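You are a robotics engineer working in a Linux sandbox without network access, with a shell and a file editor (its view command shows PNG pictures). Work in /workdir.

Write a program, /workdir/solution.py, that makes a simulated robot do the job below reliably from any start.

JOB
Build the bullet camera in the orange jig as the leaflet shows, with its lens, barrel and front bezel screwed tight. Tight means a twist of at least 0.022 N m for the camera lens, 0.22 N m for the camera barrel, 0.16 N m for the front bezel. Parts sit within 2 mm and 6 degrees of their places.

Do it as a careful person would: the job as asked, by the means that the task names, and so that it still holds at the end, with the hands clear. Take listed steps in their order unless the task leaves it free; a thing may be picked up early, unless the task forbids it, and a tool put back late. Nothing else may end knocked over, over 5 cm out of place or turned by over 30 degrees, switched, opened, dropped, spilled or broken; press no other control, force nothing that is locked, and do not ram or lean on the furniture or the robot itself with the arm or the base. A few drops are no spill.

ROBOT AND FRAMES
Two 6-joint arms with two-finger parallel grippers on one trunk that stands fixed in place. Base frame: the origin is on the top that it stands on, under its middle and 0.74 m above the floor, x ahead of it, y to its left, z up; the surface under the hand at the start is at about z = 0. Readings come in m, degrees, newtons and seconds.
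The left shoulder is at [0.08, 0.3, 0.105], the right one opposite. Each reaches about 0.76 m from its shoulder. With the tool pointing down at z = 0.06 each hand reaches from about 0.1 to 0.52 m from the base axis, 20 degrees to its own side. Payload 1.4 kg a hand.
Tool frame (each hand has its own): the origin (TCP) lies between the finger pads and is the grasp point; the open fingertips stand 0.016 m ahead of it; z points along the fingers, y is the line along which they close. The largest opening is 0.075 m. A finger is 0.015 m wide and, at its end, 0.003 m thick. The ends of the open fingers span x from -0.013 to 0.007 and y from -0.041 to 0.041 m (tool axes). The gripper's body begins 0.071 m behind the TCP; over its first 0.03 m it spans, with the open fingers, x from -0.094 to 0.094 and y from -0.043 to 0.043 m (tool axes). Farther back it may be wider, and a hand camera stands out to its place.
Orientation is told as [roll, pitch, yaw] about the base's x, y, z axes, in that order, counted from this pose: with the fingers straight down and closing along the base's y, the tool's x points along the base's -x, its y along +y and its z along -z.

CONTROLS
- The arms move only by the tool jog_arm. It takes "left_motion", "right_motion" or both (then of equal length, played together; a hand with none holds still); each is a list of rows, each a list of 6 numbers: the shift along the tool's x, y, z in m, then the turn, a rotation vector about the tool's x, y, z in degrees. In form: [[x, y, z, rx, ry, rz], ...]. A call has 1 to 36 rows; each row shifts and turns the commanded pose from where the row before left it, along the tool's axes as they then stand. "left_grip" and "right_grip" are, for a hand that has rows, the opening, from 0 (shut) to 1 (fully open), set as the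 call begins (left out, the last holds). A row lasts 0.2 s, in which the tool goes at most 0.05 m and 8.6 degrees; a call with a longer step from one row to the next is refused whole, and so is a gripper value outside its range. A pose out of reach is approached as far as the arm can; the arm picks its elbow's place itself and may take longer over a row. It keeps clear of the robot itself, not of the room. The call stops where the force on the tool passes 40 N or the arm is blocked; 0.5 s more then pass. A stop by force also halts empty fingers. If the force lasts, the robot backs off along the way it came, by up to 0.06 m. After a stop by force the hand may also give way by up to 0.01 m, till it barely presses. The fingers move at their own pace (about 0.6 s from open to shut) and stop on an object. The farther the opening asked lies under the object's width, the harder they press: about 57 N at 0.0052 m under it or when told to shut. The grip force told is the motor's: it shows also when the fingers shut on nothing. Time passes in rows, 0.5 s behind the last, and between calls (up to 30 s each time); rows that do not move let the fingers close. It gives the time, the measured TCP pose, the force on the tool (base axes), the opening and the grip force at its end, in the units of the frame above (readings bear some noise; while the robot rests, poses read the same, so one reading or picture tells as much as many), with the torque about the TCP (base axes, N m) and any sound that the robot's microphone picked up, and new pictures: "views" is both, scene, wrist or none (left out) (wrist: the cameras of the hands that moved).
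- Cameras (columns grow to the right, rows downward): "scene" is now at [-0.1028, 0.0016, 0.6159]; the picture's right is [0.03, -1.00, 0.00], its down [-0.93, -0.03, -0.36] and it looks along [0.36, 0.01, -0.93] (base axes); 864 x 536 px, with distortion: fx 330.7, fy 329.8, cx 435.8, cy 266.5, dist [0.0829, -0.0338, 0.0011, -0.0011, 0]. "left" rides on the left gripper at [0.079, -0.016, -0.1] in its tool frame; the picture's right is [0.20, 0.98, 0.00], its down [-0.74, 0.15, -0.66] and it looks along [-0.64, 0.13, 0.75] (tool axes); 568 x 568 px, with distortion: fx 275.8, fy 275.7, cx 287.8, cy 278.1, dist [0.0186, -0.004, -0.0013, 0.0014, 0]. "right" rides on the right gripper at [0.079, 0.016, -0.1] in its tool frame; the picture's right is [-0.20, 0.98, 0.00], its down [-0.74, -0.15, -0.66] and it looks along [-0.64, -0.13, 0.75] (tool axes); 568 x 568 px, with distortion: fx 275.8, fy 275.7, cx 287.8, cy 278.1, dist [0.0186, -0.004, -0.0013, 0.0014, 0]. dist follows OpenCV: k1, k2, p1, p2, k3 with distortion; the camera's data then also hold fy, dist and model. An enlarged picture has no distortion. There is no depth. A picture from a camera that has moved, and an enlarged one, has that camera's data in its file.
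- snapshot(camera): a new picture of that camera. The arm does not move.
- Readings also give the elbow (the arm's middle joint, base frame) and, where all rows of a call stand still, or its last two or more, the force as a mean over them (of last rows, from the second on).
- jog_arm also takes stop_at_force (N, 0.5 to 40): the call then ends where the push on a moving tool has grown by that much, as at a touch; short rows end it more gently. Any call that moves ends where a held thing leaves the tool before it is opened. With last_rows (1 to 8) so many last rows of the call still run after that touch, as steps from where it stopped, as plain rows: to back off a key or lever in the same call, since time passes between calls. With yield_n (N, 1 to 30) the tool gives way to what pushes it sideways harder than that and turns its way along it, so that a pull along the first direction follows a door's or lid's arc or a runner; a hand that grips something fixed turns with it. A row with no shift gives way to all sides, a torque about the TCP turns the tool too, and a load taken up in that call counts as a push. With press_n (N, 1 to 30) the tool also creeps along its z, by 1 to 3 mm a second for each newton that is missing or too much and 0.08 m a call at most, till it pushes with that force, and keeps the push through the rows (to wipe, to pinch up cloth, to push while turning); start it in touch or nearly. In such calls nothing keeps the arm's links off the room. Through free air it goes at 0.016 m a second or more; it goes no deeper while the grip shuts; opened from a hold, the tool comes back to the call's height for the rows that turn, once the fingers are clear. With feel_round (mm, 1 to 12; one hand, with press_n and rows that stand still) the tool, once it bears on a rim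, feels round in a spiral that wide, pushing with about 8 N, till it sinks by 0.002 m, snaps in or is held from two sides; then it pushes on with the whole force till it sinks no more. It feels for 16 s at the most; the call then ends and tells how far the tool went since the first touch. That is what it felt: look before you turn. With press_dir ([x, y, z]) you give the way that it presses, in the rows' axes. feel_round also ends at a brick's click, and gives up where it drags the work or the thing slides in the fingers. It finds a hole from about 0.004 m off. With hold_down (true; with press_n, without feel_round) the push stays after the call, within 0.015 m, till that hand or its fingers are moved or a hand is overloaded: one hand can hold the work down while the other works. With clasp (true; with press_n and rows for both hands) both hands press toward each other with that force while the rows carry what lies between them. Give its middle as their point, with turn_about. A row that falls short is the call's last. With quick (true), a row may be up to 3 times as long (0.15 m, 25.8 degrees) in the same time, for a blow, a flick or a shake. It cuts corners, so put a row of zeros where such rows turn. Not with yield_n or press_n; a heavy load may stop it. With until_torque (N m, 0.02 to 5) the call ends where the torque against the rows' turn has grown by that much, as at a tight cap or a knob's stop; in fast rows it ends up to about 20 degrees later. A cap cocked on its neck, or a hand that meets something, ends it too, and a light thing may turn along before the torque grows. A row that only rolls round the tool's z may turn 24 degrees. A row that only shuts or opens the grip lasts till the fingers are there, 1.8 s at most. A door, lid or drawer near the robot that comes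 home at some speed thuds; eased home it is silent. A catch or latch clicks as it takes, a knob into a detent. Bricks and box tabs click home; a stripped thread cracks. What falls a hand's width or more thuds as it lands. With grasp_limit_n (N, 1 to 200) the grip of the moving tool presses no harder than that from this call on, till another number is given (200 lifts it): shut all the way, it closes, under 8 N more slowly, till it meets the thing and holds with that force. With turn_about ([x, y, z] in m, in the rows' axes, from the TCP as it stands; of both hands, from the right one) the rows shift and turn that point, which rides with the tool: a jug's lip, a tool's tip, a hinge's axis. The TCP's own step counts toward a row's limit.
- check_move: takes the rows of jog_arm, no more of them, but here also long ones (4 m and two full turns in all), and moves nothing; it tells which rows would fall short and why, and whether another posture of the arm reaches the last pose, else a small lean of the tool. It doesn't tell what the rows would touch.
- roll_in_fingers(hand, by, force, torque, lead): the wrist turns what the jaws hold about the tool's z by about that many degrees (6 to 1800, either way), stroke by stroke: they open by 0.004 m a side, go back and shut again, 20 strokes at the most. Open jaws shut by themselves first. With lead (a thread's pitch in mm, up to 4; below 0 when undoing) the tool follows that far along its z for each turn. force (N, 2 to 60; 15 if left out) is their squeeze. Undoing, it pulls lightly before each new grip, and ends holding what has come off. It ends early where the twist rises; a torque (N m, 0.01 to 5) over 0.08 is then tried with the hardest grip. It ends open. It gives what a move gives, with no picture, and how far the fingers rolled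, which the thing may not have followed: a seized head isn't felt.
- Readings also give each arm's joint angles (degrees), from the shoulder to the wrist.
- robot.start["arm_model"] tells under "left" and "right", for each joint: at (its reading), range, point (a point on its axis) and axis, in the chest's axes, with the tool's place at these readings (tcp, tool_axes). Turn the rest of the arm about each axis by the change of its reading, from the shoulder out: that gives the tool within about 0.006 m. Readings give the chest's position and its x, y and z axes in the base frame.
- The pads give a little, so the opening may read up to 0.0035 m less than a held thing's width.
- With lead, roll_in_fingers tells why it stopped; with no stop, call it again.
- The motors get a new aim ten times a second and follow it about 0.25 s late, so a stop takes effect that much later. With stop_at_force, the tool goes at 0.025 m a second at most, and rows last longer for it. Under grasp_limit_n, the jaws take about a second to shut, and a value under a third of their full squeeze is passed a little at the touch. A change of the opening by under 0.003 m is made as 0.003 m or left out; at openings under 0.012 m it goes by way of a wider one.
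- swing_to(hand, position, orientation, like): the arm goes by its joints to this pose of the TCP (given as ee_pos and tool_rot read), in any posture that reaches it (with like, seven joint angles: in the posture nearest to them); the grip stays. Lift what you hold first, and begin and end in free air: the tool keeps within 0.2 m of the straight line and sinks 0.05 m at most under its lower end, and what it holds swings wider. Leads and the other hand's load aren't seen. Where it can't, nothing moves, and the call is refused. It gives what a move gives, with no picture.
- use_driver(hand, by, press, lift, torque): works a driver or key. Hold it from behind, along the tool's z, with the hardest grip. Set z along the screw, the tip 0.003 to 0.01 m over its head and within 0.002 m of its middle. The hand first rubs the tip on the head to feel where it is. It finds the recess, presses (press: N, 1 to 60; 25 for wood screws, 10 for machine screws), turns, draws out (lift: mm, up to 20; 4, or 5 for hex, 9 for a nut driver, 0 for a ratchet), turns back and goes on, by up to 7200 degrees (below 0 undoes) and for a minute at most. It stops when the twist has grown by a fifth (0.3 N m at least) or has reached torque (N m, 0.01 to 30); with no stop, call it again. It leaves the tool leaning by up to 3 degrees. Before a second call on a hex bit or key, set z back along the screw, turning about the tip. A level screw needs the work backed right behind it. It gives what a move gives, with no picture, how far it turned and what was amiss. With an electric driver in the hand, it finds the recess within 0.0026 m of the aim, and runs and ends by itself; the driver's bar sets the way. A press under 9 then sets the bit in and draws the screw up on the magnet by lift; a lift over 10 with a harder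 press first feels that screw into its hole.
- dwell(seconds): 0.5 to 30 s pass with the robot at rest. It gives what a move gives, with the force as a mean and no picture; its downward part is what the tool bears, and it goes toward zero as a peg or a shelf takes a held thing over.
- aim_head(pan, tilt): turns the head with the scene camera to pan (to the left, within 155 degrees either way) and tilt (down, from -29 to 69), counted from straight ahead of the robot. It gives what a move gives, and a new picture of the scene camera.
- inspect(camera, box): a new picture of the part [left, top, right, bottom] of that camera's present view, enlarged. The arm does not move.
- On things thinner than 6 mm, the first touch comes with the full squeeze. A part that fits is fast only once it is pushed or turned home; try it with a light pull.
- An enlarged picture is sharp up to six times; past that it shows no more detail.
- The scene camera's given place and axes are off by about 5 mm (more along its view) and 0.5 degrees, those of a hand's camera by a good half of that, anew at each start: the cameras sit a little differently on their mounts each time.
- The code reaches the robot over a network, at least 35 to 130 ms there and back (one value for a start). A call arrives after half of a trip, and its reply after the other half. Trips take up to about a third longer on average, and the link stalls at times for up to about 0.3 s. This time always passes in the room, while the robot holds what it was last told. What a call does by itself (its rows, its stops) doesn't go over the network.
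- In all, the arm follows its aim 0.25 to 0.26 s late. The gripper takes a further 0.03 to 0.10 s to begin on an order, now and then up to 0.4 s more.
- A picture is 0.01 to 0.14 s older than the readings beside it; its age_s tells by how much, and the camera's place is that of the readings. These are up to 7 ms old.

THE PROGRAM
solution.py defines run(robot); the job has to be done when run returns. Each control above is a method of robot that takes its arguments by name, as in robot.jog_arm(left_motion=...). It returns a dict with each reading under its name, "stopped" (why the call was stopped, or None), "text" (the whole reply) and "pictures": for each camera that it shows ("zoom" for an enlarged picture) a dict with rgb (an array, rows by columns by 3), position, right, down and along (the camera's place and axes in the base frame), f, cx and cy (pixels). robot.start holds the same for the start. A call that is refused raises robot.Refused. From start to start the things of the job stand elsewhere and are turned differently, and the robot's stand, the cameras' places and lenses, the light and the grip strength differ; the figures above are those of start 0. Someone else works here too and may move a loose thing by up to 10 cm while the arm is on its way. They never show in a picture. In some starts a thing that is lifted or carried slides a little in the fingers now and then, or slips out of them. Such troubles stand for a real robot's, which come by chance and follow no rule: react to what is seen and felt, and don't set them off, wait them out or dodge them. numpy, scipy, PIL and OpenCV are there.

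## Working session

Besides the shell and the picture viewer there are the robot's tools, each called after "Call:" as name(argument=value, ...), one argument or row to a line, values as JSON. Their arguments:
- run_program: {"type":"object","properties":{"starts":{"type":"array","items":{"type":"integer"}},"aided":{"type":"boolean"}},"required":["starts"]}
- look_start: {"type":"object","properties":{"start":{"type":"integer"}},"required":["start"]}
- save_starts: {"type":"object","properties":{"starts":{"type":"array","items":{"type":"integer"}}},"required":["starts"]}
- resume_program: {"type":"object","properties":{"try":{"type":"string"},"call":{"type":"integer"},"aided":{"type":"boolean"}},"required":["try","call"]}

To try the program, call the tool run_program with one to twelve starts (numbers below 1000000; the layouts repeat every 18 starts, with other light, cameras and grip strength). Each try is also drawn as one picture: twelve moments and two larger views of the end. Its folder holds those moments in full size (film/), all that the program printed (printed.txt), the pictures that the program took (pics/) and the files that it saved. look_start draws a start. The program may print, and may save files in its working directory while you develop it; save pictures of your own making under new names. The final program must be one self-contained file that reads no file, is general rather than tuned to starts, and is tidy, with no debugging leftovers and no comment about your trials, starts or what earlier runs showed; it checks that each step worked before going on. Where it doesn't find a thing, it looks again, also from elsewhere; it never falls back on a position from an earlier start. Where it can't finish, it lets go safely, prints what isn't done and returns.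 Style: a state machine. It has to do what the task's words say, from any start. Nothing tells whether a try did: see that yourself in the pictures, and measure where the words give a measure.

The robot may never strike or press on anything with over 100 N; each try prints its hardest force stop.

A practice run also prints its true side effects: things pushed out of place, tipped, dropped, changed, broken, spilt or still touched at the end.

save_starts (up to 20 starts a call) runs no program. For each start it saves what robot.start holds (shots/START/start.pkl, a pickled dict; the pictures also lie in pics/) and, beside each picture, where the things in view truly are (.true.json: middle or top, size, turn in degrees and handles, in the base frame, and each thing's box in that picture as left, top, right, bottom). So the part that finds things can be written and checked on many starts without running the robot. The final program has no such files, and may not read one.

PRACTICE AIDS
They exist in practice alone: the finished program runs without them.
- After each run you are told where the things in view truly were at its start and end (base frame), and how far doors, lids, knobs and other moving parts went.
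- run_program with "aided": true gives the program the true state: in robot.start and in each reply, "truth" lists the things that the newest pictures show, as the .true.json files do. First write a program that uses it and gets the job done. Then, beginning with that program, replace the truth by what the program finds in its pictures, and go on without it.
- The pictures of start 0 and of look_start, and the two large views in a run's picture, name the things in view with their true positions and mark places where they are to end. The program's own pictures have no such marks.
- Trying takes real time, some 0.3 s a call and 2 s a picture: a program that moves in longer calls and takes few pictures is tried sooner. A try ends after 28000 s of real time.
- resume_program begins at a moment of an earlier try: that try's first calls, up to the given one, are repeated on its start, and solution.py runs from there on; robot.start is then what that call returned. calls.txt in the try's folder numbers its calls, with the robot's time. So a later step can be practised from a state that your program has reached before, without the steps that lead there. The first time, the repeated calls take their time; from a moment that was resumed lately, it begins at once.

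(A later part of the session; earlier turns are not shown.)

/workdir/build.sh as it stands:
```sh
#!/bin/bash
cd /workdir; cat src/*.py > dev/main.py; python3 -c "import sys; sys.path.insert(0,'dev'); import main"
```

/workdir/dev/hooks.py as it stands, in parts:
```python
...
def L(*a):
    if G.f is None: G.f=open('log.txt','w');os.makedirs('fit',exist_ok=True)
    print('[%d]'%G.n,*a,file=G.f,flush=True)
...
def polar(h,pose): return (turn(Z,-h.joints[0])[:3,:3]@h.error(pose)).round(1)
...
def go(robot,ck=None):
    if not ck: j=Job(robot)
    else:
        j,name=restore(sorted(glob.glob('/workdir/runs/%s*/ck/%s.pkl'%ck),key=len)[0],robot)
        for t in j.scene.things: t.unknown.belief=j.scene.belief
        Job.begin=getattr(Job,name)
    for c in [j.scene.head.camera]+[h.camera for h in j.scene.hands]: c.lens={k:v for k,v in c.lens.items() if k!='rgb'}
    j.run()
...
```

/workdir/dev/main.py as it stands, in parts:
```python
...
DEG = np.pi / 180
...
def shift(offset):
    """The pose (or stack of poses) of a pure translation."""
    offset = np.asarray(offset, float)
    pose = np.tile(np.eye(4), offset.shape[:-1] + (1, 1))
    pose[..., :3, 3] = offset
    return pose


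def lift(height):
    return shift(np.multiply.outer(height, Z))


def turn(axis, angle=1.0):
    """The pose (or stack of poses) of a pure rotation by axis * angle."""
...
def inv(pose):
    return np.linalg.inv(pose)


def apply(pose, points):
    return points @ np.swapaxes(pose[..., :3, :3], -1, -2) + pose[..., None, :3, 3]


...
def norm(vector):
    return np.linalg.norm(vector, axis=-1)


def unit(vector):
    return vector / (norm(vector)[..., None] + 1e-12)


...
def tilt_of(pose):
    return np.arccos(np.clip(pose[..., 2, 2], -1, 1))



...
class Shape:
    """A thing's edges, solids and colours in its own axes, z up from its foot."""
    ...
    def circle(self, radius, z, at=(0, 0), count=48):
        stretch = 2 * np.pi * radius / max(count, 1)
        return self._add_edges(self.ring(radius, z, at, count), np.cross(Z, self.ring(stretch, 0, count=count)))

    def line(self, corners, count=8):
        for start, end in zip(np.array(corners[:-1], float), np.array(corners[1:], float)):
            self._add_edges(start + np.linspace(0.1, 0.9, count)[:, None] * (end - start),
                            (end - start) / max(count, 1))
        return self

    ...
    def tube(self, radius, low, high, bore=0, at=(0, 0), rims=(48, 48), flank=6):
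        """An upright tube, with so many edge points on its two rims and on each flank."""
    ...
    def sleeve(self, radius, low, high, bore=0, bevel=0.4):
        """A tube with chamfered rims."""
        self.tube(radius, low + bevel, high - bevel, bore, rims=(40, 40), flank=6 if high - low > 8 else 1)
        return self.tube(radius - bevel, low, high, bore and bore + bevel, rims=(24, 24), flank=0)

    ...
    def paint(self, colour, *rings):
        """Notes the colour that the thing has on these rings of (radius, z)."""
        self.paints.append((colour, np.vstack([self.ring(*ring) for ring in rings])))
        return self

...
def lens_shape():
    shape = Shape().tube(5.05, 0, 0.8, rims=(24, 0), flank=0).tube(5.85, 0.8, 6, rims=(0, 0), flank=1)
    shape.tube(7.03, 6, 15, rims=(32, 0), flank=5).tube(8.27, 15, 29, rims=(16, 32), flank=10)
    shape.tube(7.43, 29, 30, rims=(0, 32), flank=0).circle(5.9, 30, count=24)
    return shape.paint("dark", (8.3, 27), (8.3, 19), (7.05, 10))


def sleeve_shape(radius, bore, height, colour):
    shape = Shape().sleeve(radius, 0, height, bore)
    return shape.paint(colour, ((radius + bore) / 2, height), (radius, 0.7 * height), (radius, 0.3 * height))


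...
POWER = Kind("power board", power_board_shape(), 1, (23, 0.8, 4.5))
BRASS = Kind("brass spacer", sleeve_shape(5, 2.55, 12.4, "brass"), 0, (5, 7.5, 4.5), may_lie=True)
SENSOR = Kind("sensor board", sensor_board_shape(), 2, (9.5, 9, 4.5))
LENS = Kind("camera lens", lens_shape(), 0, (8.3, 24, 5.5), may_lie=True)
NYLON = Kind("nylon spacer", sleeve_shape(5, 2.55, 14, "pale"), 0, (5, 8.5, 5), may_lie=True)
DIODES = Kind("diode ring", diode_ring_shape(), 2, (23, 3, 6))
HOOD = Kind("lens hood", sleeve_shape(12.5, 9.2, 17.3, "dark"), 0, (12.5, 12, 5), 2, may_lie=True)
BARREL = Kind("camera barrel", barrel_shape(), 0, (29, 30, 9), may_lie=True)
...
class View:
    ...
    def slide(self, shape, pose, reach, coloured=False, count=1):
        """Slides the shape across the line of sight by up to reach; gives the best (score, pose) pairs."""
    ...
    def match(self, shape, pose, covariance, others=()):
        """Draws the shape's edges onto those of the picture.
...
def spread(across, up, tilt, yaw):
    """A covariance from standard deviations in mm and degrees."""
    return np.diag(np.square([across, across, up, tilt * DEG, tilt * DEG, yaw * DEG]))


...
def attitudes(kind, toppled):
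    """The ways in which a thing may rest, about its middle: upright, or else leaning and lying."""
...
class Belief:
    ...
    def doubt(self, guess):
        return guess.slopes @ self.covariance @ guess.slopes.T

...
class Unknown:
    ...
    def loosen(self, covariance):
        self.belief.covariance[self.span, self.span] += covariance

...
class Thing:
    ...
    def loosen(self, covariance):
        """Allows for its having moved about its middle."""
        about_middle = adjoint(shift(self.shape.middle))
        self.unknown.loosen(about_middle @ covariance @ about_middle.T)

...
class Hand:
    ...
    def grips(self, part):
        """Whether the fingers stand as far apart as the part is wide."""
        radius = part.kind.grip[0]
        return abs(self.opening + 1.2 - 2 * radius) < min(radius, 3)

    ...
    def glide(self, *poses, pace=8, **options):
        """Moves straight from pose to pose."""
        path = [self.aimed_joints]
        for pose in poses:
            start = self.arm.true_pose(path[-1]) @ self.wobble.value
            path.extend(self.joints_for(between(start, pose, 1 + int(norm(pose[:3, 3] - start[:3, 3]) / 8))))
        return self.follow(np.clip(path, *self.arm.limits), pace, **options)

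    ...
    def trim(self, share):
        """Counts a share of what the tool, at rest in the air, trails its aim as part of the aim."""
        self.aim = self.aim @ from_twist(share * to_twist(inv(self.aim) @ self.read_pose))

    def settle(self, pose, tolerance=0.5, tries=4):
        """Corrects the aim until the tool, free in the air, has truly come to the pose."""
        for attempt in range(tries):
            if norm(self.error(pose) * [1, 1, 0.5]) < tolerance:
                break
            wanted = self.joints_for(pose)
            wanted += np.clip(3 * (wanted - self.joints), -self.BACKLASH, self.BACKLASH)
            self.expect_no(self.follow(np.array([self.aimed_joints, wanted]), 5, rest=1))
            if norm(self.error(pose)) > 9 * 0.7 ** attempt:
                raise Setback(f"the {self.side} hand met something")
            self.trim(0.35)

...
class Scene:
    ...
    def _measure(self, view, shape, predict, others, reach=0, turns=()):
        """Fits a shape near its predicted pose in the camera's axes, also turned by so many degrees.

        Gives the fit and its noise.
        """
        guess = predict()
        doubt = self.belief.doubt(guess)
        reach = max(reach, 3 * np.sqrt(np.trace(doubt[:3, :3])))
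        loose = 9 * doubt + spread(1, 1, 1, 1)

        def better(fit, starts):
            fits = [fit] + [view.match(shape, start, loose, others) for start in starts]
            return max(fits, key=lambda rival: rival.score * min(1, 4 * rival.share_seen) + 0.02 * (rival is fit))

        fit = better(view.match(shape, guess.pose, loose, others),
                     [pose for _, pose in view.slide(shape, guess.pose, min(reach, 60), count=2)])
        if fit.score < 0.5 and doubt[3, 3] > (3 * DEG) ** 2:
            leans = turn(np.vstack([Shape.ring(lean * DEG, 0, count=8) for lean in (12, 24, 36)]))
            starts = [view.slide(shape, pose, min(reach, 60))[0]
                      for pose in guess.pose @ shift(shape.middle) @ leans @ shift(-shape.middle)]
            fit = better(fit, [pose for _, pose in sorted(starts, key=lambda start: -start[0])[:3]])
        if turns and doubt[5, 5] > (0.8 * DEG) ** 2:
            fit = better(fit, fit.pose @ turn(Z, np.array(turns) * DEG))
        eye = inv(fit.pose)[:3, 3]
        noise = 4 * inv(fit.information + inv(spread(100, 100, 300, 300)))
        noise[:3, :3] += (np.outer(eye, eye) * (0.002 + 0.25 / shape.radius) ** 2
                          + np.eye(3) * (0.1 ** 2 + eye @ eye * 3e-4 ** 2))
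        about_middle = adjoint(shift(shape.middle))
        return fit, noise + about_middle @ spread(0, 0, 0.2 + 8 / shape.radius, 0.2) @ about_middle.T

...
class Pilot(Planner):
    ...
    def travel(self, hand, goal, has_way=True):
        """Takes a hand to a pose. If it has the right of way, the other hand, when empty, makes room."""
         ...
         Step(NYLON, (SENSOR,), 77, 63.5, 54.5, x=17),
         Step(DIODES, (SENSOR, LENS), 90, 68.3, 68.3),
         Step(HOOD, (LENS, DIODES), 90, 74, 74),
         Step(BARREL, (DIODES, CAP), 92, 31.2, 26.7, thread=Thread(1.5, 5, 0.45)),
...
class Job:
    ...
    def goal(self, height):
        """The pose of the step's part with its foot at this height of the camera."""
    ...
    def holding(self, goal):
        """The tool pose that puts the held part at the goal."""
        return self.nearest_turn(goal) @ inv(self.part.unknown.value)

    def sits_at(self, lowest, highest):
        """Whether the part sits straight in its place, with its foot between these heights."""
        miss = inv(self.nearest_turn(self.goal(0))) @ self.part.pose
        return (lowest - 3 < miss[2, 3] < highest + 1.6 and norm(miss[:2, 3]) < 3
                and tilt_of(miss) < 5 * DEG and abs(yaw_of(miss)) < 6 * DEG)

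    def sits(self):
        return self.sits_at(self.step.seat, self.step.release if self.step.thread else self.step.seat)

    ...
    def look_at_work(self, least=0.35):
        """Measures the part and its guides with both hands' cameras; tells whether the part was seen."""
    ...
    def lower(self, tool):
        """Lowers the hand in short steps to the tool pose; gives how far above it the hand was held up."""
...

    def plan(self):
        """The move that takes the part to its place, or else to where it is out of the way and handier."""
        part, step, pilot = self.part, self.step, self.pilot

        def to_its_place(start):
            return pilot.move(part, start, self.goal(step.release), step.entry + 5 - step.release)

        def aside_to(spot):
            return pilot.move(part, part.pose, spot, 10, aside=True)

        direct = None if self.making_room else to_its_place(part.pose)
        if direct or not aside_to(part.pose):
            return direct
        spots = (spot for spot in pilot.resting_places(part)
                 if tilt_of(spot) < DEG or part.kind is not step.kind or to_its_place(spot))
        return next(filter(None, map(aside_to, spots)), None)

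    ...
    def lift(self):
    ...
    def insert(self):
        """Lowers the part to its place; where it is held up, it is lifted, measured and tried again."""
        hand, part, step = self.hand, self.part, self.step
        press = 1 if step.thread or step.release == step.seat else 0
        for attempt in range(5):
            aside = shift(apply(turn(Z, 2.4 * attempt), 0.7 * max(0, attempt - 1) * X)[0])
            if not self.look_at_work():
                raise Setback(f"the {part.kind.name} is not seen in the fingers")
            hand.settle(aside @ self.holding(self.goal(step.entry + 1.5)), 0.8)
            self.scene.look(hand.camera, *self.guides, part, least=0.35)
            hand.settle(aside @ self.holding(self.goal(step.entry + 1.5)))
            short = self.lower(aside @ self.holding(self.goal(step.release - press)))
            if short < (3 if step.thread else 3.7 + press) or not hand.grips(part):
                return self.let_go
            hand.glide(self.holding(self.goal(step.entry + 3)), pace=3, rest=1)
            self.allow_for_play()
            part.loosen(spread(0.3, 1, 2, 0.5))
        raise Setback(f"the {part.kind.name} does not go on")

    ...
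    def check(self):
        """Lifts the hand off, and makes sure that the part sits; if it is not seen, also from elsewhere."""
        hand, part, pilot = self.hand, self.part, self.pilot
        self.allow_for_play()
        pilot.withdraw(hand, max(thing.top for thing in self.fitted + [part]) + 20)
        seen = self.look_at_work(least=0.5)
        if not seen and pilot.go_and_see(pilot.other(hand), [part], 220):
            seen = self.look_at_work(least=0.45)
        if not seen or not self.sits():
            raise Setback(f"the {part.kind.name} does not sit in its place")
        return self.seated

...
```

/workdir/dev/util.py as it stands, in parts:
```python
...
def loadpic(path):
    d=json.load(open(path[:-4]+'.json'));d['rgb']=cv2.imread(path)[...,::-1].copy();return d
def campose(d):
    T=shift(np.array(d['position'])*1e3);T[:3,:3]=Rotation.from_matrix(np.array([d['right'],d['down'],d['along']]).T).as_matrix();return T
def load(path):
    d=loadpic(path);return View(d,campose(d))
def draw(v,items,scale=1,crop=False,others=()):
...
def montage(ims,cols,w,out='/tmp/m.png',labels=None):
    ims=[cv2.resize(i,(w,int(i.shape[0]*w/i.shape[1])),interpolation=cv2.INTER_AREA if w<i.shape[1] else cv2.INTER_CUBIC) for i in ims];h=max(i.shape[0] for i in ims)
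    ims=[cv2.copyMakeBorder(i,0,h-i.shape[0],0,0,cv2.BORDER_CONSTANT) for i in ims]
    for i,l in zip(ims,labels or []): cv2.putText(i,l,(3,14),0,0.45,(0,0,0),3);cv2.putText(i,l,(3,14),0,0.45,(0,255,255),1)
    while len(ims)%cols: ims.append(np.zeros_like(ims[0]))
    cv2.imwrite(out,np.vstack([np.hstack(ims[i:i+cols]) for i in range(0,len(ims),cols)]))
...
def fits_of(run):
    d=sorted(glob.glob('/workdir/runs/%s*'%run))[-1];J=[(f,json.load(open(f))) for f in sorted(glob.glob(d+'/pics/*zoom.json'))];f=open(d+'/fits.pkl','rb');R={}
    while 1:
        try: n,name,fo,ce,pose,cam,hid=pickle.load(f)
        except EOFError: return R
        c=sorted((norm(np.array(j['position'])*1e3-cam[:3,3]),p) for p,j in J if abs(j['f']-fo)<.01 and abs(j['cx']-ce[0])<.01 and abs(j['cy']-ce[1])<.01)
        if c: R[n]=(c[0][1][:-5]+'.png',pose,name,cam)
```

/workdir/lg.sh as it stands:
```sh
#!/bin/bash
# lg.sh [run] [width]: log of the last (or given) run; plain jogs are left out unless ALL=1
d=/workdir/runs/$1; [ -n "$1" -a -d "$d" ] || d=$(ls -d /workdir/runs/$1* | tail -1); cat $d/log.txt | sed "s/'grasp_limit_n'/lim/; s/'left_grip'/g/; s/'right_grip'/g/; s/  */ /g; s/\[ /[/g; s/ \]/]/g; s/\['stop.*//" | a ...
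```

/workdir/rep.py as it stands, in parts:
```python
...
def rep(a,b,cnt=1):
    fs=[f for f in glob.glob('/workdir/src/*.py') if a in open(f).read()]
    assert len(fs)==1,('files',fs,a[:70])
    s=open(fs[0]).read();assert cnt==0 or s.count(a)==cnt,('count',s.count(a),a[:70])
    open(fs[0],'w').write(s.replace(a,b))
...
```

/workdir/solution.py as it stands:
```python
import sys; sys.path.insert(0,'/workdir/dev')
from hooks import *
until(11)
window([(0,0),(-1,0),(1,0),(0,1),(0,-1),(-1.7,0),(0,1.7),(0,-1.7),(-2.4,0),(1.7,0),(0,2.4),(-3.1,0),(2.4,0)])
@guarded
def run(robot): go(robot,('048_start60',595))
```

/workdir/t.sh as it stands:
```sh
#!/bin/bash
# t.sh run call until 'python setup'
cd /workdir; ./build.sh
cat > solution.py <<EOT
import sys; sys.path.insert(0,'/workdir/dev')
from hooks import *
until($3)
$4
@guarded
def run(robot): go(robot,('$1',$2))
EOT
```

```bash
cd /workdir; cat rep.py; cat > /tmp/e1.py <<'E'
import sys; sys.path.insert(0,'/workdir')
from rep import *
rep('''    shape = Shape().tube(5.05, 0, 0.8, rims=(24, 0), flank=0).tube(5.85, 0.8, 6, rims=(0, 0), flank=1)
    shape.tube(7.03, 6, 15, rims=(32, 0), flank=5).tube(8.27, 15, 29, rims=(16, 32), flank=10)
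    shape.tube(7.43, 29, 30, rims=(0, 32), flank=0).circle(5.9, 30, count=24)
    return shape.paint("dark", (8.3, 27), (8.3, 19), (7.05, 10))


def sleeve_shape(radius, bore, height, colour):
    shape = Shape().sleeve(radius, 0, height, bore)
    return shape.paint(colour, ((radius + bore) / 2, height), (radius, 0.7 * height), (radius, 0.3 * height))
''','''    shape = Shape().tube(5.1, 0, 0.8, rims=(24, 0), flank=0).tube(6, 0.8, 6.1, rims=(0, 0), flank=1)
    shape.tube(7.2, 6.1, 15.2, rims=(32, 0), flank=5).tube(8.5, 15.2, 29.4, rims=(16, 32), flank=10)
    shape.tube(7.63, 29.4, 30.5, rims=(0, 32), flank=0).circle(6.07, 30.5, count=24)
    return shape.paint("dark", (8.53, 27), (8.53, 19), (7.23, 10))


def hood_shape():
    shape = Shape().tube(12.37, 0, 16.4, 9.13).tube(11.5, 16, 17.3, 10, rims=(0, 0), flank=0)
    return shape.paint("dark", (10.8, 17.3), (12.4, 12), (12.4, 5))


def spacer_shape(height, colour):
    return Shape().sleeve(5, 0, height, 2.55).paint(colour, (3.8, height), (5, 0.7 * height), (5, 0.3 * height))
''')
rep('sleeve_shape(5, 2.55, 12.4, "brass")','spacer_shape(12.35, "brass")')
rep('sleeve_shape(5, 2.55, 14, "pale")','spacer_shape(14, "pale")')
rep('sleeve_shape(12.5, 9.2, 17.3, "dark")','hood_shape()')
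rep('(8.3, 24, 5.5)','(8.5, 24, 5.5)')
rep('(SENSOR, LENS), 90,','(SENSOR, LENS), 91,')
rep('(LENS, DIODES), 90,','(LENS, DIODES), 91,')
rep('''        press = 1 if step.thread or step.release == step.seat else 0
        for attempt''','''        for attempt''')
rep('''            short = self.lower(aside @ self.holding(self.goal(step.release - press)))
            if short < (3 if step.thread else 3.7 + press) or not hand.grips(part):
''','''            if self.goes_on(aside) or not hand.grips(part):
''')
rep('''    def plan(self):
''','''    def goes_on(self, aside):
        """Lowers the held part, shifted aside by a pose; tells whether it got to where it is let go."""
        part, step = self.part, self.step
        if part.kind.squeeze < 10:
            # So light a grip slips before the hand is held up, so only a look tells.
            self.lower(aside @ self.holding(self.goal(step.entry - 8)))
            part.loosen(spread(0.3, 2, 4, 0))
            if self.look_at_work() and not self.sits_at(step.seat, step.entry - 6):
                return False
        press = 1 if step.thread or step.release == step.seat else 0
        return self.lower(aside @ self.holding(self.goal(step.release - press))) < (3 if step.thread else 3.7 + press)

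    def plan(self):
''')
rep('''        if not seen or not self.sits():
            raise''','''        if not seen or not self.sits():
            part.loosen(spread(2, 5, 10, 2))
            raise''')
rep('if fit.score < 0.5 and doubt[3, 3]','if fit.score < 0.62 and doubt[3, 3]')
E
python3 /tmp/e1.py; ./t.sh 048_start60 595 11 'miss_first([2.2,0,0]);Job.SETBACKS_A_STEP=3'
```

```text
import glob
def rep(a,b,cnt=1):
    fs=[f for f in glob.glob('/workdir/src/*.py') if a in open(f).read()]
    assert len(fs)==1,('files',fs,a[:70])
    s=open(fs[0]).read();assert cnt==0 or s.count(a)==cnt,('count',s.count(a),a[:70])
    open(fs[0],'w').write(s.replace(a,b))
def cut(a,z,b):
    """replace from the start of a up to (not including) z"""
    fs=[f for f in glob.glob('/workdir/src/*.py') if a in open(f).read()]
    assert len(fs)==1,('files',fs,a[:70])
    s=open(fs[0]).read();assert s.count(a)==1,('count',a[:70]);i=s.index(a);j=len(s) if z is None else s.index(z,i+len(a))
    open(fs[0],'w').write(s[:i]+b+s[j:])
```

Call:
resume_program(
  try="048_start60",
  call=595,
  aided=true,
)

```text
start 60: the program ran to its end; ended at 1525 s after 19 calls; force stops 0; side effects: none; picture: runs/053_start60/film.png
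truly, at the start (base frame, m): tail cap middle [0.471, -0.034, 0.039], turned 76.0 degrees; sealing ring middle [0.427, 0.312, 0.018], turned -114.0 degrees; power board middle [0.315, 0.265, 0.021], turned -114.0 degrees; sensor board middle [0.296, -0.003, 0.007], turned -30.0 degrees; diode ring middle [0.392, 0.232, 0.019], turned -114.0 degrees; lens hood middle [0.154, -0.175, 0.009], turned 32.0 degrees; brass spacer middle [0.205, -0.011, 0.006], turned -123.0 degrees; nylon spacer middle [0.194, -0.128, 0.007], turned 147.0 degrees; brass spacer middle [0.349, -0.054, 0.006], turned 23.0 degrees; nylon spacer middle [0.42, -0.09, 0.007], turned 93.0 degrees; camera lens middle [0.299, -0.125, 0.023], turned 13.0 degrees; camera barrel middle [0.388, -0.199, 0.033], turned 140.0 degrees; front bezel middle [0.371, 0.024, 0.007], turned 134.0 degrees; ribbed parts board middle [0.371, 0.289, 0.008], turned -114.0 degrees; peg board middle [0.278, -0.11, 0.008], turned -90.0 degrees; leaflet middle [0.626, 0.134, 0.133], turned -88.0 degrees
truly, at the end (base frame, m): tail cap middle [0.278, 0.08, 0.049], turned 89.0 degrees; sealing ring middle [0.278, 0.08, 0.035], turned 140.0 degrees; power board middle [0.278, 0.08, 0.054], turned -91.0 degrees; sensor board middle [0.278, 0.079, 0.069], turned -93.0 degrees; diode ring middle [0.277, 0.079, 0.081], turned 88.0 degrees; lens hood middle [0.278, 0.079, 0.092], turned -33.0 degrees; brass spacer middle [0.278, 0.097, 0.057], turned -144.0 degrees; nylon spacer middle [0.278, 0.063, 0.071], turned 129.0 degrees; brass spacer middle [0.278, 0.062, 0.057], turned -88.0 degrees; nylon spacer middle [0.278, 0.096, 0.071], turned -175.0 degrees; camera lens middle [0.278, 0.079, 0.085], turned 48.0 degrees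; camera barrel middle [0.388, -0.199, 0.033], turned 140.0 degrees; front bezel middle [0.393, -0.049, 0.007], turned 133.0 degrees; peg board middle [0.278, -0.11, 0.008], turned -90.0 degrees; ribbed parts board middle [0.371, 0.289, 0.008], turned -114.0 degrees; leaflet middle [0.626, 0.134, 0.133], turned -88.0 degrees
```

```bash
cd /workdir; ./lg.sh "" 160 | grep -v "diode ring" | head -50
```

```text
[595] == insert 10 lens hood l 10s 
[596] see l camera lens ok s0.82 v0.29 m1.3 [-0. -0.6 2.6] [282.2 80.3 70.6] t0.3 y36.2 #1
[596] see l lens hood ok s0.75 v0.78 m1.8 [0.1 0.1 0.4] [279.5 80.9 104.9] t0.3 y-68.5 #3
[597] see r camera lens ok s0.65 v0.65 m1.3 [-0.1 -1.1 3.4] [282.1 80.3 70.5] t0.3 y36.2 #4
[597] see r lens hood ok s0.93 v0.48 m2.5 [0.5 1.2 1.2] [278.8 81.4 106.1] t0.1 y-68.5 #6
[599] settled [-0.9 -1.7 3.3] [-1.1 -0.7 0.3] -0.15 [-0.3 -0.1 -0.5] -0.15
[600] see l lens hood ok s0.79 v0.79 m1.7 [-0. -0.1 0.3] [280.3 81.7 102.3] t0.3 y-68.5 #8
[601] settled [-0.1 -0.4 -0.5] [0.3 -0.1 -0.1] -0.15
[604] lower 0.7 errs [0.3 0.9 0.7]
[604] lateral [[-1.1, -0.1], [-1.1, 0.0], [-1.7, 0.1]] w23.3
[605] see l camera lens ok s0.77 v0.34 m1.1 [0.3 -0.2 -1.2] [282.2 80.4 70.5] t0.4 y36.2 #9
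[605] see l lens hood ok s0.92 v0.70 m1.0 [0. 0. 0.4] [282.3 80.1 94.1] t3.8 y-68.5 #11
[606] see r lens hood ok s0.82 v0.50 m2.0 [-0.4 -0.1 2.] [282.4 80.3 94.2] t3.6 y-68.5 #13
[610] lower 0.4 errs [0.5 0. 1. 0.4]
[610] lateral [[-0.3, -0.4], [-0.5, -0.2], [-0.5, -0.1], [-0.2, 0.1]] w23.7
[610] == let_go 10 lens hood l 54s [278. 79. 92.] t0 y-33.0
[611] jog l 2 {lim: 200, g: 0.44} F [0.0, 0.0, 0.0] [-0.01, -0.01, 0.0] w32.9 0.1 t 1522.8 
[611] == check 10 lens hood l 59s [278. 79. 92.] t0 y-33.0
[613] see l camera lens ok s0.72 v0.53 m0.9 [-0.7 0.2 0.3] [282.1 80. 70.5] t0.3 y36.2 #14
[613] see l lens hood ok s0.92 v0.90 m0.9 [-0.4 1. -0.3] [282.3 80.2 85.5] t0.1 y-68.6 #16
[614] see r lens hood ok s0.80 v0.67 m0.7 [-0.2 -0.5 -0.5] [283.5 79.4 84.6] t0.1 y-68.6 #18
[614] == seated 10 lens hood l 65s [0. 0.6 0.3] t0.1 y24.0 [278. 79. 92.] t0 y-33.0
[614] SAY The lens hood is in place.
```

```bash
cd /workdir; cat >> dev/hooks.py <<'E'
def sinktest():
    def ins(s):
        rng=np.random.default_rng(1);l,r=s.scene.hands
        Tl=s.holding(s.goal(s.step.entry+14))
        for hand,T in (l,Tl),(r,shift([220,-150,110])@turn(Z,.5)@turn(Y,np.pi)),(r,shift([430,-100,110])@turn(Z,.2)@turn(Y,np.pi-.3)):
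            if hand is r: s.pilot.travel(r,T)
            for share in (0,0.5,0.8):
                E=[]
                for i in range(4):
                    hand.glide(shift(rng.normal(0,2,3))@lift(9)@T,rest=1)
                    P0=lift(7 if share else 0)@T
                    hand.settle(shift(rng.normal(0,.4,3))@P0,0.8);hand.settle(P0)
                    for a in (4.7,2.3,0) if share else ():
                        hand.glide(lift(a)@T,pace=1.8,rest=1);hand.trim(share)
                    for a in (-3,-6): hand.glide(lift(a)@T,pace=1.8,rest=1);E.append(polar(hand,lift(a)@T))
                E=np.array(E);L('SINK',hand.side,share,np.sqrt((E**2).mean(0)).round(2),abs(E).max(0))
    Job.insert=ins
E
./t.sh 048_start60 595 11 'sinktest()'
```

```text
(no output)
```

Call:
resume_program(
  try="048_start60",
  call=595,
)

```text
start 60: the program ran to its end; ended at 1877 s after 319 calls; force stops 0; side effects: cam hood is still touched; picture: runs/054_start60/film.png
truly, at the start (base frame, m): tail cap middle [0.471, -0.034, 0.039], turned 76.0 degrees; sealing ring middle [0.427, 0.312, 0.018], turned -114.0 degrees; power board middle [0.315, 0.265, 0.021], turned -114.0 degrees; sensor board middle [0.296, -0.003, 0.007], turned -30.0 degrees; diode ring middle [0.392, 0.232, 0.019], turned -114.0 degrees; lens hood middle [0.154, -0.175, 0.009], turned 32.0 degrees; brass spacer middle [0.205, -0.011, 0.006], turned -123.0 degrees; nylon spacer middle [0.194, -0.128, 0.007], turned 147.0 degrees; brass spacer middle [0.349, -0.054, 0.006], turned 23.0 degrees; nylon spacer middle [0.42, -0.09, 0.007], turned 93.0 degrees; camera lens middle [0.299, -0.125, 0.023], turned 13.0 degrees; camera barrel middle [0.388, -0.199, 0.033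], turned 140.0 degrees; front bezel middle [0.371, 0.024, 0.007], turned 134.0 degrees; ribbed parts board middle [0.371, 0.289, 0.008], turned -114.0 degrees; peg board middle [0.278, -0.11, 0.008], turned -90.0 degrees; leaflet middle [0.626, 0.134, 0.133], turned -88.0 degrees
truly, at the end (base frame, m): tail cap middle [0.278, 0.08, 0.049], turned 89.0 degrees; sealing ring middle [0.278, 0.08, 0.035], turned 140.0 degrees; power board middle [0.278, 0.08, 0.054], turned -91.0 degrees; sensor board middle [0.278, 0.079, 0.069], turned -93.0 degrees; diode ring middle [0.277, 0.079, 0.081], turned 88.0 degrees; lens hood middle [0.277, 0.079, 0.117], turned -33.0 degrees; brass spacer middle [0.278, 0.097, 0.057], turned -144.0 degrees; nylon spacer middle [0.278, 0.096, 0.071], turned -175.0 degrees; camera lens middle [0.278, 0.079, 0.085], turned 48.0 degrees; camera barrel middle [0.388, -0.199, 0.033], turned 140.0 degrees; front bezel middle [0.393, -0.049, 0.007], turned 133.0 degrees; peg board middle [0.278, -0.11, 0.008], turned -90.0 degrees; ribbed parts board middle [0.371, 0.289, 0.008], turned -114.0 degrees; leaflet middle [0.626, 0.134, 0.133], turned -88.0 degrees; orange fuse middle [0.246, 0.492, 0.017], turned -90.0 degrees
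```

```bash
cd /workdir; ./lg.sh "" 160 | grep "SINK\|EXC"
```

```text
[617] SINK left 0 [0.51 0.17 0.81] [1. 0.3 1.5]
[658] SINK left 0.5 [0.58 0.18 0.41] [0.9 0.3 0.7]
[694] SINK left 0.8 [0.45 0.22 1.04] [0.8 0.4 1.7]
[721] SINK right 0 [0.4 0.16 0.82] [0.7 0.4 1.5]
[751] SINK right 0.5 [0.53 0.22 0.51] [0.7 0.4 0.9]
[787] SINK right 0.8 [0.6 0.48 0.5] [1.3 0.8 0.9]
[826] SINK right 0 [0.49 0.39 1.04] [1.2 0.5 1.9]
[876] SINK right 0.5 [0.57 0.24 0.85] [1.2 0.4 1.3]
[914] SINK right 0.8 [0.97 0.38 1.13] [1.4 0.6 2.]
```

```bash
cd /workdir; ./t.sh 048_start60 595 11 'miss_first([3,0,0]);Job.SETBACKS_A_STEP=4
og=Job.goes_on
Job.goes_on=lambda s,a: og(s,a) if G.miss<=0 else s.lower(s.holding(s.goal(s.step.release-1)))<9'
```

```text
(no output)
```

Call:
resume_program(
  try="048_start60",
  call=595,
  aided=true,
)

```text
start 60: the program ran to its end; ended at 1522 s after 16 calls; force stops 0; side effects: none; picture: runs/055_start60/film.png
truly, at the start (base frame, m): tail cap middle [0.471, -0.034, 0.039], turned 76.0 degrees; sealing ring middle [0.427, 0.312, 0.018], turned -114.0 degrees; power board middle [0.315, 0.265, 0.021], turned -114.0 degrees; sensor board middle [0.296, -0.003, 0.007], turned -30.0 degrees; diode ring middle [0.392, 0.232, 0.019], turned -114.0 degrees; lens hood middle [0.154, -0.175, 0.009], turned 32.0 degrees; brass spacer middle [0.205, -0.011, 0.006], turned -123.0 degrees; nylon spacer middle [0.194, -0.128, 0.007], turned 147.0 degrees; brass spacer middle [0.349, -0.054, 0.006], turned 23.0 degrees; nylon spacer middle [0.42, -0.09, 0.007], turned 93.0 degrees; camera lens middle [0.299, -0.125, 0.023], turned 13.0 degrees; camera barrel middle [0.388, -0.199, 0.033], turned 140.0 degrees; front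 bezel middle [0.371, 0.024, 0.007], turned 134.0 degrees; ribbed parts board middle [0.371, 0.289, 0.008], turned -114.0 degrees; peg board middle [0.278, -0.11, 0.008], turned -90.0 degrees; leaflet middle [0.626, 0.134, 0.133], turned -88.0 degrees
truly, at the end (base frame, m): tail cap middle [0.278, 0.08, 0.049], turned 89.0 degrees; sealing ring middle [0.278, 0.08, 0.035], turned 140.0 degrees; power board middle [0.278, 0.08, 0.054], turned -91.0 degrees; sensor board middle [0.278, 0.08, 0.069], turned -92.0 degrees; diode ring middle [0.278, 0.08, 0.081], turned 89.0 degrees; lens hood middle [0.278, 0.08, 0.092], turned -33.0 degrees; brass spacer middle [0.278, 0.097, 0.057], turned -143.0 degrees; nylon spacer middle [0.278, 0.063, 0.071], turned 130.0 degrees; brass spacer middle [0.278, 0.063, 0.057], turned -88.0 degrees; nylon spacer middle [0.278, 0.097, 0.071], turned -174.0 degrees; camera lens middle [0.278, 0.08, 0.085], turned 49.0 degrees; camera barrel middle [0.388, -0.199, 0.033], turned 140.0 degrees; front bezel middle [0.393, -0.049, 0.007], turned 133.0 degrees; peg board middle [0.278, -0.11, 0.008], turned -90.0 degrees; ribbed parts board middle [0.371, 0.289, 0.008], turned -114.0 degrees; leaflet middle [0.626, 0.134, 0.133], turned -88.0 degrees
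```

```bash
cd /workdir; ./lg.sh "" 150 | grep -v "diode ring\|camera lens\|settled" | head -70
```

```text
[595] == insert 10 lens hood l 8s 
[596] see l lens hood ok s0.75 v0.78 m1.8 [0.1 0.1 0.4] [279.5 80.9 104.9] t0.3 y-68.5 #3
[597] see r lens hood ok s0.94 v0.48 m2.5 [0.6 1.3 1.2] [278.8 81.4 106.1] t0.1 y-68.5 #6
[599] see l lens hood ok s0.78 v0.79 m1.6 [0. -0.1 0.3] [279.2 82.1 103.1] t0.3 y-68.5 #8
[607] lower 1.8 errs [-0.1 0.7 1.1 0.4 0. 1.8]
[607] lateral [[-0.8, -0.0], [-1.2, 0.1], [-1.4, 0.1], [-1.1, 0.2], [-0.8, 0.3], [-1.2, 0.3]] w23.7
[607] == let_go 10 lens hood l 40s [277. 80. 94.] t7 y-33.0
[608] jog l 2 {lim: 200, g: 0.44} F [1.1, -1.9, 0.2] [0.0, 0.03, 0.04] w32.9 0.1 t 1519.2 
[608] == check 10 lens hood l 42s [278. 80. 92.] t0 y-33.0
[610] see l lens hood ok s0.91 v0.83 m2.5 [-1. 2.6 1.4] [281. 81.1 87.8] t0.2 y-67.7 #11
[611] see r lens hood ok s0.83 v0.66 m2.1 [-1.4 -2.6 -0.1] [283.6 79.4 84.7] t0.2 y-67.8 #13
[611] == seated 10 lens hood l 47s [0.4 0.2 0.4] t0.2 y24.2 [278. 80. 92.] t0 y-33.0
[611] SAY The lens hood is in place.
```

```bash
cd /workdir; sed -i 's/\[3,0,0\]/[4.3,0,0]/' solution.py
```

```text
(no output)
```

Call:
resume_program(
  try="048_start60",
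  call=595,
  aided=true,
)

```text
start 60: the program ran to its end; ended at 1653 s after 103 calls; force stops 0; side effects: none; picture: runs/056_start60/film.png
truly, at the start (base frame, m): tail cap middle [0.471, -0.034, 0.039], turned 76.0 degrees; sealing ring middle [0.427, 0.312, 0.018], turned -114.0 degrees; power board middle [0.315, 0.265, 0.021], turned -114.0 degrees; sensor board middle [0.296, -0.003, 0.007], turned -30.0 degrees; diode ring middle [0.392, 0.232, 0.019], turned -114.0 degrees; lens hood middle [0.154, -0.175, 0.009], turned 32.0 degrees; brass spacer middle [0.205, -0.011, 0.006], turned -123.0 degrees; nylon spacer middle [0.194, -0.128, 0.007], turned 147.0 degrees; brass spacer middle [0.349, -0.054, 0.006], turned 23.0 degrees; nylon spacer middle [0.42, -0.09, 0.007], turned 93.0 degrees; camera lens middle [0.299, -0.125, 0.023], turned 13.0 degrees; camera barrel middle [0.388, -0.199, 0.033], turned 140.0 degrees; front bezel middle [0.371, 0.024, 0.007], turned 134.0 degrees; ribbed parts board middle [0.371, 0.289, 0.008], turned -114.0 degrees; peg board middle [0.278, -0.11, 0.008], turned -90.0 degrees; leaflet middle [0.626, 0.134, 0.133], turned -88.0 degrees
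truly, at the end (base frame, m): tail cap middle [0.278, 0.079, 0.049], turned 90.0 degrees; sealing ring middle [0.278, 0.08, 0.035], turned 141.0 degrees; power board middle [0.278, 0.079, 0.054], turned -90.0 degrees; sensor board middle [0.278, 0.079, 0.069], turned -90.0 degrees; diode ring middle [0.279, 0.08, 0.081], turned 89.0 degrees; lens hood middle [0.278, 0.079, 0.092], turned -133.0 degrees; brass spacer middle [0.278, 0.097, 0.057], turned -142.0 degrees; nylon spacer middle [0.278, 0.097, 0.071], turned -173.0 degrees; camera lens middle [0.278, 0.079, 0.085], turned 51.0 degrees; camera barrel middle [0.388, -0.199, 0.033], turned 140.0 degrees; front bezel middle [0.393, -0.049, 0.007], turned 133.0 degrees; ribbed parts board middle [0.371, 0.289, 0.008], turned -114.0 degrees; peg board middle [0.278, -0.11, 0.008], turned -90.0 degrees; orange fuse middle [0.246, 0.492, 0.017], turned -90.0 degrees; output plug middle [0.31, 0.492, 0.019], turned -90.0 degrees; purple fuse middle [0.246, 0.534, 0.017], turned -90.0 degrees
Setback: the lens hood does not sit in its place.
Setback: the lens hood lies otherwise than it seemed to.
Setback: the fingers did not get round the lens hood.
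Setback: the fingers did not get round the lens hood.
```

```bash
cd /workdir; ./lg.sh "" 150 | grep -v "diode ring\|camera lens\|settled" | head -70
```

```text
[595] == insert 10 lens hood l 9s 
[596] see l lens hood ok s0.76 v0.78 m1.8 [0.1 0.1 0.3] [279.5 80.9 104.9] t0.3 y-68.5 #3
[597] see r lens hood ok s0.94 v0.48 m2.5 [0.5 1.3 1.3] [278.8 81.4 106.1] t0.1 y-68.5 #6
[599] see l lens hood ok s0.80 v0.78 m1.1 [0. -0.1 0.8] [278.2 83.5 102.6] t0.3 y-68.5 #8
[607] lower 1.8 errs [0.5 1.4 0.9 1. 1.2 1.8]
[607] lateral [[-0.5, -0.0], [-0.7, 0.0], [-1.2, 0.1], [-0.5, 0.2], [0.0, 0.3], [0.4, 0.3]] w23.7
[607] == let_go 10 lens hood l 44s [275. 82. 102.] t23 y-32.0
[608] jog l 2 {lim: 200, g: 0.44} F [1.1, -1.6, 1.8] [0.05, 0.04, 0.03] w32.6 0.1 t 1519.0 
[608] == check 10 lens hood l 48s [276. 82. 102.] t22 y-32.0
[610] see l lens hood ok s0.52 v0.70 m2.1 [0.5 0.8 0.4] [280.7 83.7 85.1] t2.2 y-68.1 #11
[611] see r lens hood NO s0.22 v0.32 m12.4 [2.3 -4.9 -0.] [281.9 83. 84.5] t2.1 y-68.1 #13
[611] SAY Setback: the lens hood does not sit in its place.
[611] == recover 10 lens hood l 53s [276. 82. 102.] t22 y-32.0
[614] jog l 2 {lim: 200, g: 0.43} F [0.6, 1.4, -0.7] [0.0, -0.02, 0.05] w32.6 0.1 t 1530.1 
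[615] == choose 10 lens hood l 61s [276. 82. 102.] t22 y-32.0
[615] == approach 10 lens hood r 61s [276. 82. 102.] t22 y-32.0
[615] plan lens hood 6.0 4.6s ('left', '', 'lean 0', '[-52. 15. 91. 73. -1. 42.]', '[-39. 11. 97. 70. -0. -67.]')
[618] jog l 2 {lim: 200, g: 0.44} F [1.0, -0.6, 1.1] [0.0, 0.01, 0.05] w32.6 0.0 t 1539.6 
[619] see l lens hood ok s0.91 v0.90 m3.0 [-1.2 6.4 -8.6] [283.1 79. 93.1] t21.9 y-69.8 #14
[619] SAY Setback: the lens hood lies otherwise than it seemed to.
[619] == recover 10 lens hood l 73s [276. 82. 102.] t22 y-32.0
[620] jog l 2 {lim: 200, g: 0.43} F [0.3, -0.8, 0.3] [-0.02, 0.01, -0.02] w32.6 0.0 t 1541.1 
[621] == choose 10 lens hood l 75s [276. 82. 102.] t22 y-32.0
[621] == approach 10 lens hood r 75s [276. 82. 102.] t22 y-32.0
[621] plan lens hood 5.7 2.5s ('left', '', 'lean 0', '[-37. -10. 119. 47. 4. -65.]', '[-39. 11. 97. 71. -0. -67.]')
[624] jog l 2 {lim: 200, g: 0.44} F [1.3, -0.7, 1.3] [-0.02, -0.01, -0.01] w32.6 0.0 t 1551.3 
[625] see l lens hood ok s0.92 v0.92 m0.8 [0.7 2. -2.5] [282.6 80.4 94.7] t21.8 y-69.7 #15
[626] == grasp 10 lens hood l 86s [276. 82. 102.] t22 y-32.0
[628] see l lens hood ok s0.90 v0.92 m0.9 [0.2 0.4 -1.1] [282.4 80.5 94.9] t21.7 y-69.7 #16
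[633] lower 7.8 errs [0.1 1.5 2.8 4.6]
[633] lateral [[-1.0, -0.5], [-0.6, -0.4], [0.7, -0.7], [1.0, 0.2]] w32.6
[633] SAY Setback: the fingers did not get round the lens hood.
[633] == recover 10 lens hood l 103s [274. 81. 101.] t29 y-31.0
[634] jog l 2 {lim: 200, g: 0.43} F [-2.0, 4.9, 14.6] [0.28, 0.16, 0.01] w32.6 0.0 t 1560.2 
[635] == choose 10 lens hood l 111s [276. 82. 102.] t27 y-30.0
[635] == approach 10 lens hood r 111s [276. 82. 102.] t27 y-30.0
[635] plan lens hood 7.0 1.7s ('left', '', 'lean 0', '[-57. -16. 124. 47. -3. 96.]', '[-54. 5. 102. 70. -0. 97.]')
[638] jog l 2 {lim: 200, g: 0.44} F [-0.3, 0.5, -0.4] [-0.03, 0.0, -0.03] w32.6 0.0 t 1571.4 
[639] see l lens hood ok s0.87 v0.84 m4.2 [-0.2 -0.8 -1.3] [283.1 80.9 94.6] t24.0 y-70.5 #17
[640] == grasp 10 lens hood l 122s [276. 82. 102.] t27 y-30.0
[643] see l lens hood ok s0.91 v0.82 m2.8 [0.1 0.2 -0.9] [283.1 80.8 94.9] t25.4 y-70.9 #18
[647] lower 11.0 errs [-0.1 1.8 4.7]
[647] lateral [[-0.4, -0.0], [0.6, 1.1], [1.8, 1.1]] w32.6
[647] SAY Setback: the fingers did not get round the lens hood.
[647] == recover 10 lens hood l 137s [279. 82. 102.] t27 y-30.0
[648] jog l 2 {lim: 200, g: 0.43} F [-1.7, 1.3, 7.9] [0.15, 0.16, 0.03] w32.6 0.1 t 1580.4 
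[649] == choose 10 lens hood l 147s [276. 82. 102.] t30 y-31.0
[649] == approach 10 lens hood r 147s [276. 82. 102.] t30 y-31.0
[649] plan lens hood 7.6 5.4s ('right', '', 'lean 30', '[66. 33. 64. 70. 5. -31.]', '[66. 29. 72. 67. 27. 70.]')
[654] jog r 2 {lim: 200, g: 0.44} F [0.6, 0.8, 0.2] [-0.01, 0.03, 0.01] w32.9 0.0 t 1603.7 
[655] see r lens hood ok s0.87 v1.00 m3.1 [-1.2 -0.3 -1.1] [284.4 80. 95.1] t27.9 y-71.1 #19
[656] == grasp 10 lens hood r 169s [276. 82. 102.] t30 y-31.0
[661] see r lens hood ok s0.84 v0.95 m2.8 [1. 0.7 -0.2] [284. 80.2 95.1] t28.6 y-71.1 #20
[667] lower -0.1 errs [-1.9 -0.7 -0.5 -0.7 -0.1]
[667] lateral [[0.3, -0.3], [-0.4, -0.7], [0.0, -0.6], [0.3, -0.5], [0.3, -0.1]] w32.9
[668] jog r 2 {lim: 2, g: 0.0} F [-1.1, -2.2, 0.0] [0.02, 0.01, 0.0] w24.1 5.8 t 1618.3 
[668] == lift 10 lens hood r 189s [277. 82. 103.] t29 y-31.0
[670] see r lens hood ok s0.84 v0.73 m1.0 [-0.2 0.2 -0.9] [284.7 81.4 123.6] t28.2 y-71.1 #21
[670] == carry 10 lens hood r 196s [278. 83. 131.] t28 y-31.0
[673] see r lens hood ok s0.77 v0.73 m0.4 [-0. -0. 0.1] [282.3 80.7 108.7] t0.1 y-167.9 #24
[676] == insert 10 lens hood r 216s [278. 79. 112.] t0 y-133.0
[677] see r lens hood ok s0.84 v0.73 m0.3 [-0. -0. 0.1] [282.1 80. 104.6] t0.2 y-168.2 #27
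[678] see l lens hood ok s0.84 v0.62 m1.7 [2.3 -0.2 -4.6] [282.4 80.1 104.8] t0.3 y-168.3 #30
[682] see r lens hood ok s0.86 v0.73 m0.3 [-0. 0. -0.2] [282.5 80.1 101.7] t0.1 y-168.4 #33
[689] lower -0.0 errs [-0.6 -0.3 -0.]
[689] lateral [[0.2, 0.2], [0.4, -0.6], [0.3, -0.3]] w24.1
[690] see r lens hood ok s0.88 v0.73 m0.1 [-0. 0. -0.3] [282.4 79.7 93.] t0.4 y-168.4 #35
[691] see l lens hood ok s0.88 v0.64 m2.1 [1.1 0.2 -1.2] [282.8 79.7 93.1] t0.3 y-168.5 #37
[694] lower 1.1 errs [-0.1 -0. 1.1]
[694] lateral [[0.1, -0.7], [-0.4, 0.1], [-0.5, -0.3]] w24.1
```

```bash
cd /workdir/dev; cat > /tmp/f96.py <<'E'
import sys; sys.path.insert(0,'/workdir/dev')
from util import *
F=fits_of('048_start60')
def init(n):
    p,pose,name,cam=F[n];return campose(loadpic(p))@pose
H,D=init(237),init(236)
ims=[]
for n in 619,623,624,627:
    v=load('/workdir/runs/050_start96/pics/%d_zoom.png'%n);R=[]
    for kind,T in (DIODES,D),(HOOD,H):
        best=None
        for dz in (-8,0,8):
          for s,p in v.slide(kind.shape,lift(dz)@inv(v.pose)@T,35,count=4):
            f=v.match(kind.shape,p,spread(5,5,4,4));f=v.match(kind.shape,f.pose,spread(5,5,4,4))
            if not best or f.score>best.score: best=f
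        R.append(best)
    rel=inv(R[0].pose)@R[1].pose;eye=inv(R[0].pose)[:3,3]
    print(n,[round(f.score,2) for f in R],'rel',rel[:3,3],'tilt %.1f'%(tilt_of(rel)/DEG),'eye',unit(eye-rel[:3,3]),'hood in cam',R[1].pose[:3,3])
    ims.append(draw(v,[(DIODES.shape,R[0].pose),(HOOD.shape,R[1].pose)]))
montage(ims,4,450)
E
python3 /tmp/f96.py
```

```text
619 [np.float64(0.6), np.float64(0.52)] rel [ 3.02  3.26 10.84] tilt 5.7 eye [-0.37 -0.35  0.86] hood in cam [  4.39 -29.85 162.3 ]
623 [np.float64(0.56), np.float64(0.44)] rel [3.74 4.65 5.05] tilt 4.6 eye [-0.37 -0.36  0.85] hood in cam [  4.65 -28.34 166.6 ]
624 [np.float64(0.49), np.float64(0.71)] rel [13.05 -2.46  6.  ] tilt 0.0 eye [1.   0.08 0.  ] hood in cam [-76.81  -5.37 275.67]
627 [np.float64(0.59), np.float64(0.45)] rel [5.45 3.96 6.09] tilt 5.4 eye [-0.38 -0.31  0.87] hood in cam [  4.57 -28.17 166.23]
```

```bash
cd /workdir/dev; cat > /tmp/f96.py <<'E'
import sys; sys.path.insert(0,'/workdir/dev')
from util import *
F=fits_of('048_start60')
ims=[]
files=['/workdir/runs/050_start96/pics/%d_zoom.png'%n for n in(616,619,623,627)]+[F[237][0]]
for fn,(hx,hy,hr),(dx,dy,dr) in zip(files,[(205,220,105),(203,238,68),(208,237,76),(207,248,78),(0,0,0)],[(0,0,0),(196,158,121),(204,170,131),(207,167,135),(0,0,0)]):
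    v=load(fn);R=[];k=v.size[0]/400
    for kind,(x,y,r),rad,n in (DIODES,(dx,dy,dr),23,236),(HOOD,(hx,hy,hr),12.5*1.04,237):
        if fn==files[-1]: R.append(v.match(kind.shape,F[n][1],spread(3,3,2,2)));continue
        if not r: R.append(None);continue
        z=v.focal*rad/(r*k);place=np.r_[(np.array([x,y])*k-v.centre)/v.focal,1]*z;best=None
        for way in attitudes(kind,False):
            T=inv(v.pose)@shift(apply(v.pose,place)[0])@way
            f=v.match(kind.shape,v.slide(kind.shape,T,4)[0][1],spread(5,5,6,5));f=v.match(kind.shape,f.pose,spread(5,5,4,4))
            if not best or f.score>best.score: best=f
        R.append(best)
    print(fn[-12:],[f and round(f.score,2) for f in R],'hood in cam',R[1].pose[:3,3],'dist %.1f'%norm(R[1].pose[:3,3]),'axis',R[1].pose[:3,2])
    if R[0]:
        rel=inv(R[0].pose)@R[1].pose;eye=inv(R[0].pose)[:3,3];print('   rel',rel[:3,3],'axis',rel[:3,2],'eye',unit(eye-rel[:3,3]))
    ims.append(draw(v,[(k.shape,f.pose) for k,f in zip((DIODES,HOOD),R) if f]))
montage(ims,5,360)
E
python3 /tmp/f96.py
```

```text
616_zoom.png [None, np.float64(0.67)] hood in cam [  3.93 -18.92 144.42] dist 145.7 axis [-0.02  0.64 -0.77]
619_zoom.png [np.float64(0.61), np.float64(0.51)] hood in cam [  4.39 -29.85 162.33] dist 165.1 axis [ 0.02  0.72 -0.69]
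   rel [-3.02 -3.27 10.84] axis [-0.05 -0.08  1.  ] eye [0.37 0.35 0.86]
623_zoom.png [np.float64(0.56), np.float64(0.29)] hood in cam [  5.31 -28.96 166.44] dist 169.0 axis [-0.09  0.69 -0.72]
   rel [-2.88 -4.77  4.75] axis [-0.09  0.03  1.  ] eye [0.37 0.36 0.86]
627_zoom.png [np.float64(0.59), np.float64(0.35)] hood in cam [  5.15 -25.88 163.4 ] dist 165.5 axis [-0.07  0.63 -0.77]
   rel [-4.95 -4.53  9.68] axis [-0.02  0.02  1.  ] eye [0.38 0.32 0.87]
658_zoom.png [np.float64(0.62), np.float64(0.66)] hood in cam [ -3.8  -19.14 149.38] dist 150.6 axis [ 0.02  0.64 -0.76]
   rel [ 1.28  0.83 20.28] axis [-0.01 -0.01  1.  ] eye [-0.32 -0.45  0.83]
```

```bash
cd /workdir/dev; cat > /tmp/f96b.py <<'E'
import sys; sys.path.insert(0,'/workdir/dev')
from util import *
ims=[]
for n in 616,619,623,627:
    d=loadpic('/workdir/runs/050_start96/pics/%d_zoom.png'%n);s=1500/d['f']
    im=cv2.warpAffine((255*(d['rgb'][...,::-1]/255)**.5).astype(np.uint8),np.array([[s,0,190-s*d['cx']],[0,s,400-s*d['cy']]]),(450,500))
    for y in range(0,500,50): cv2.line(im,(0,y),(450,y),(0,255,0),1)
    ims.append(im)
montage(ims,4,450)
E
python3 /tmp/f96b.py
```

```text
(no output)
```

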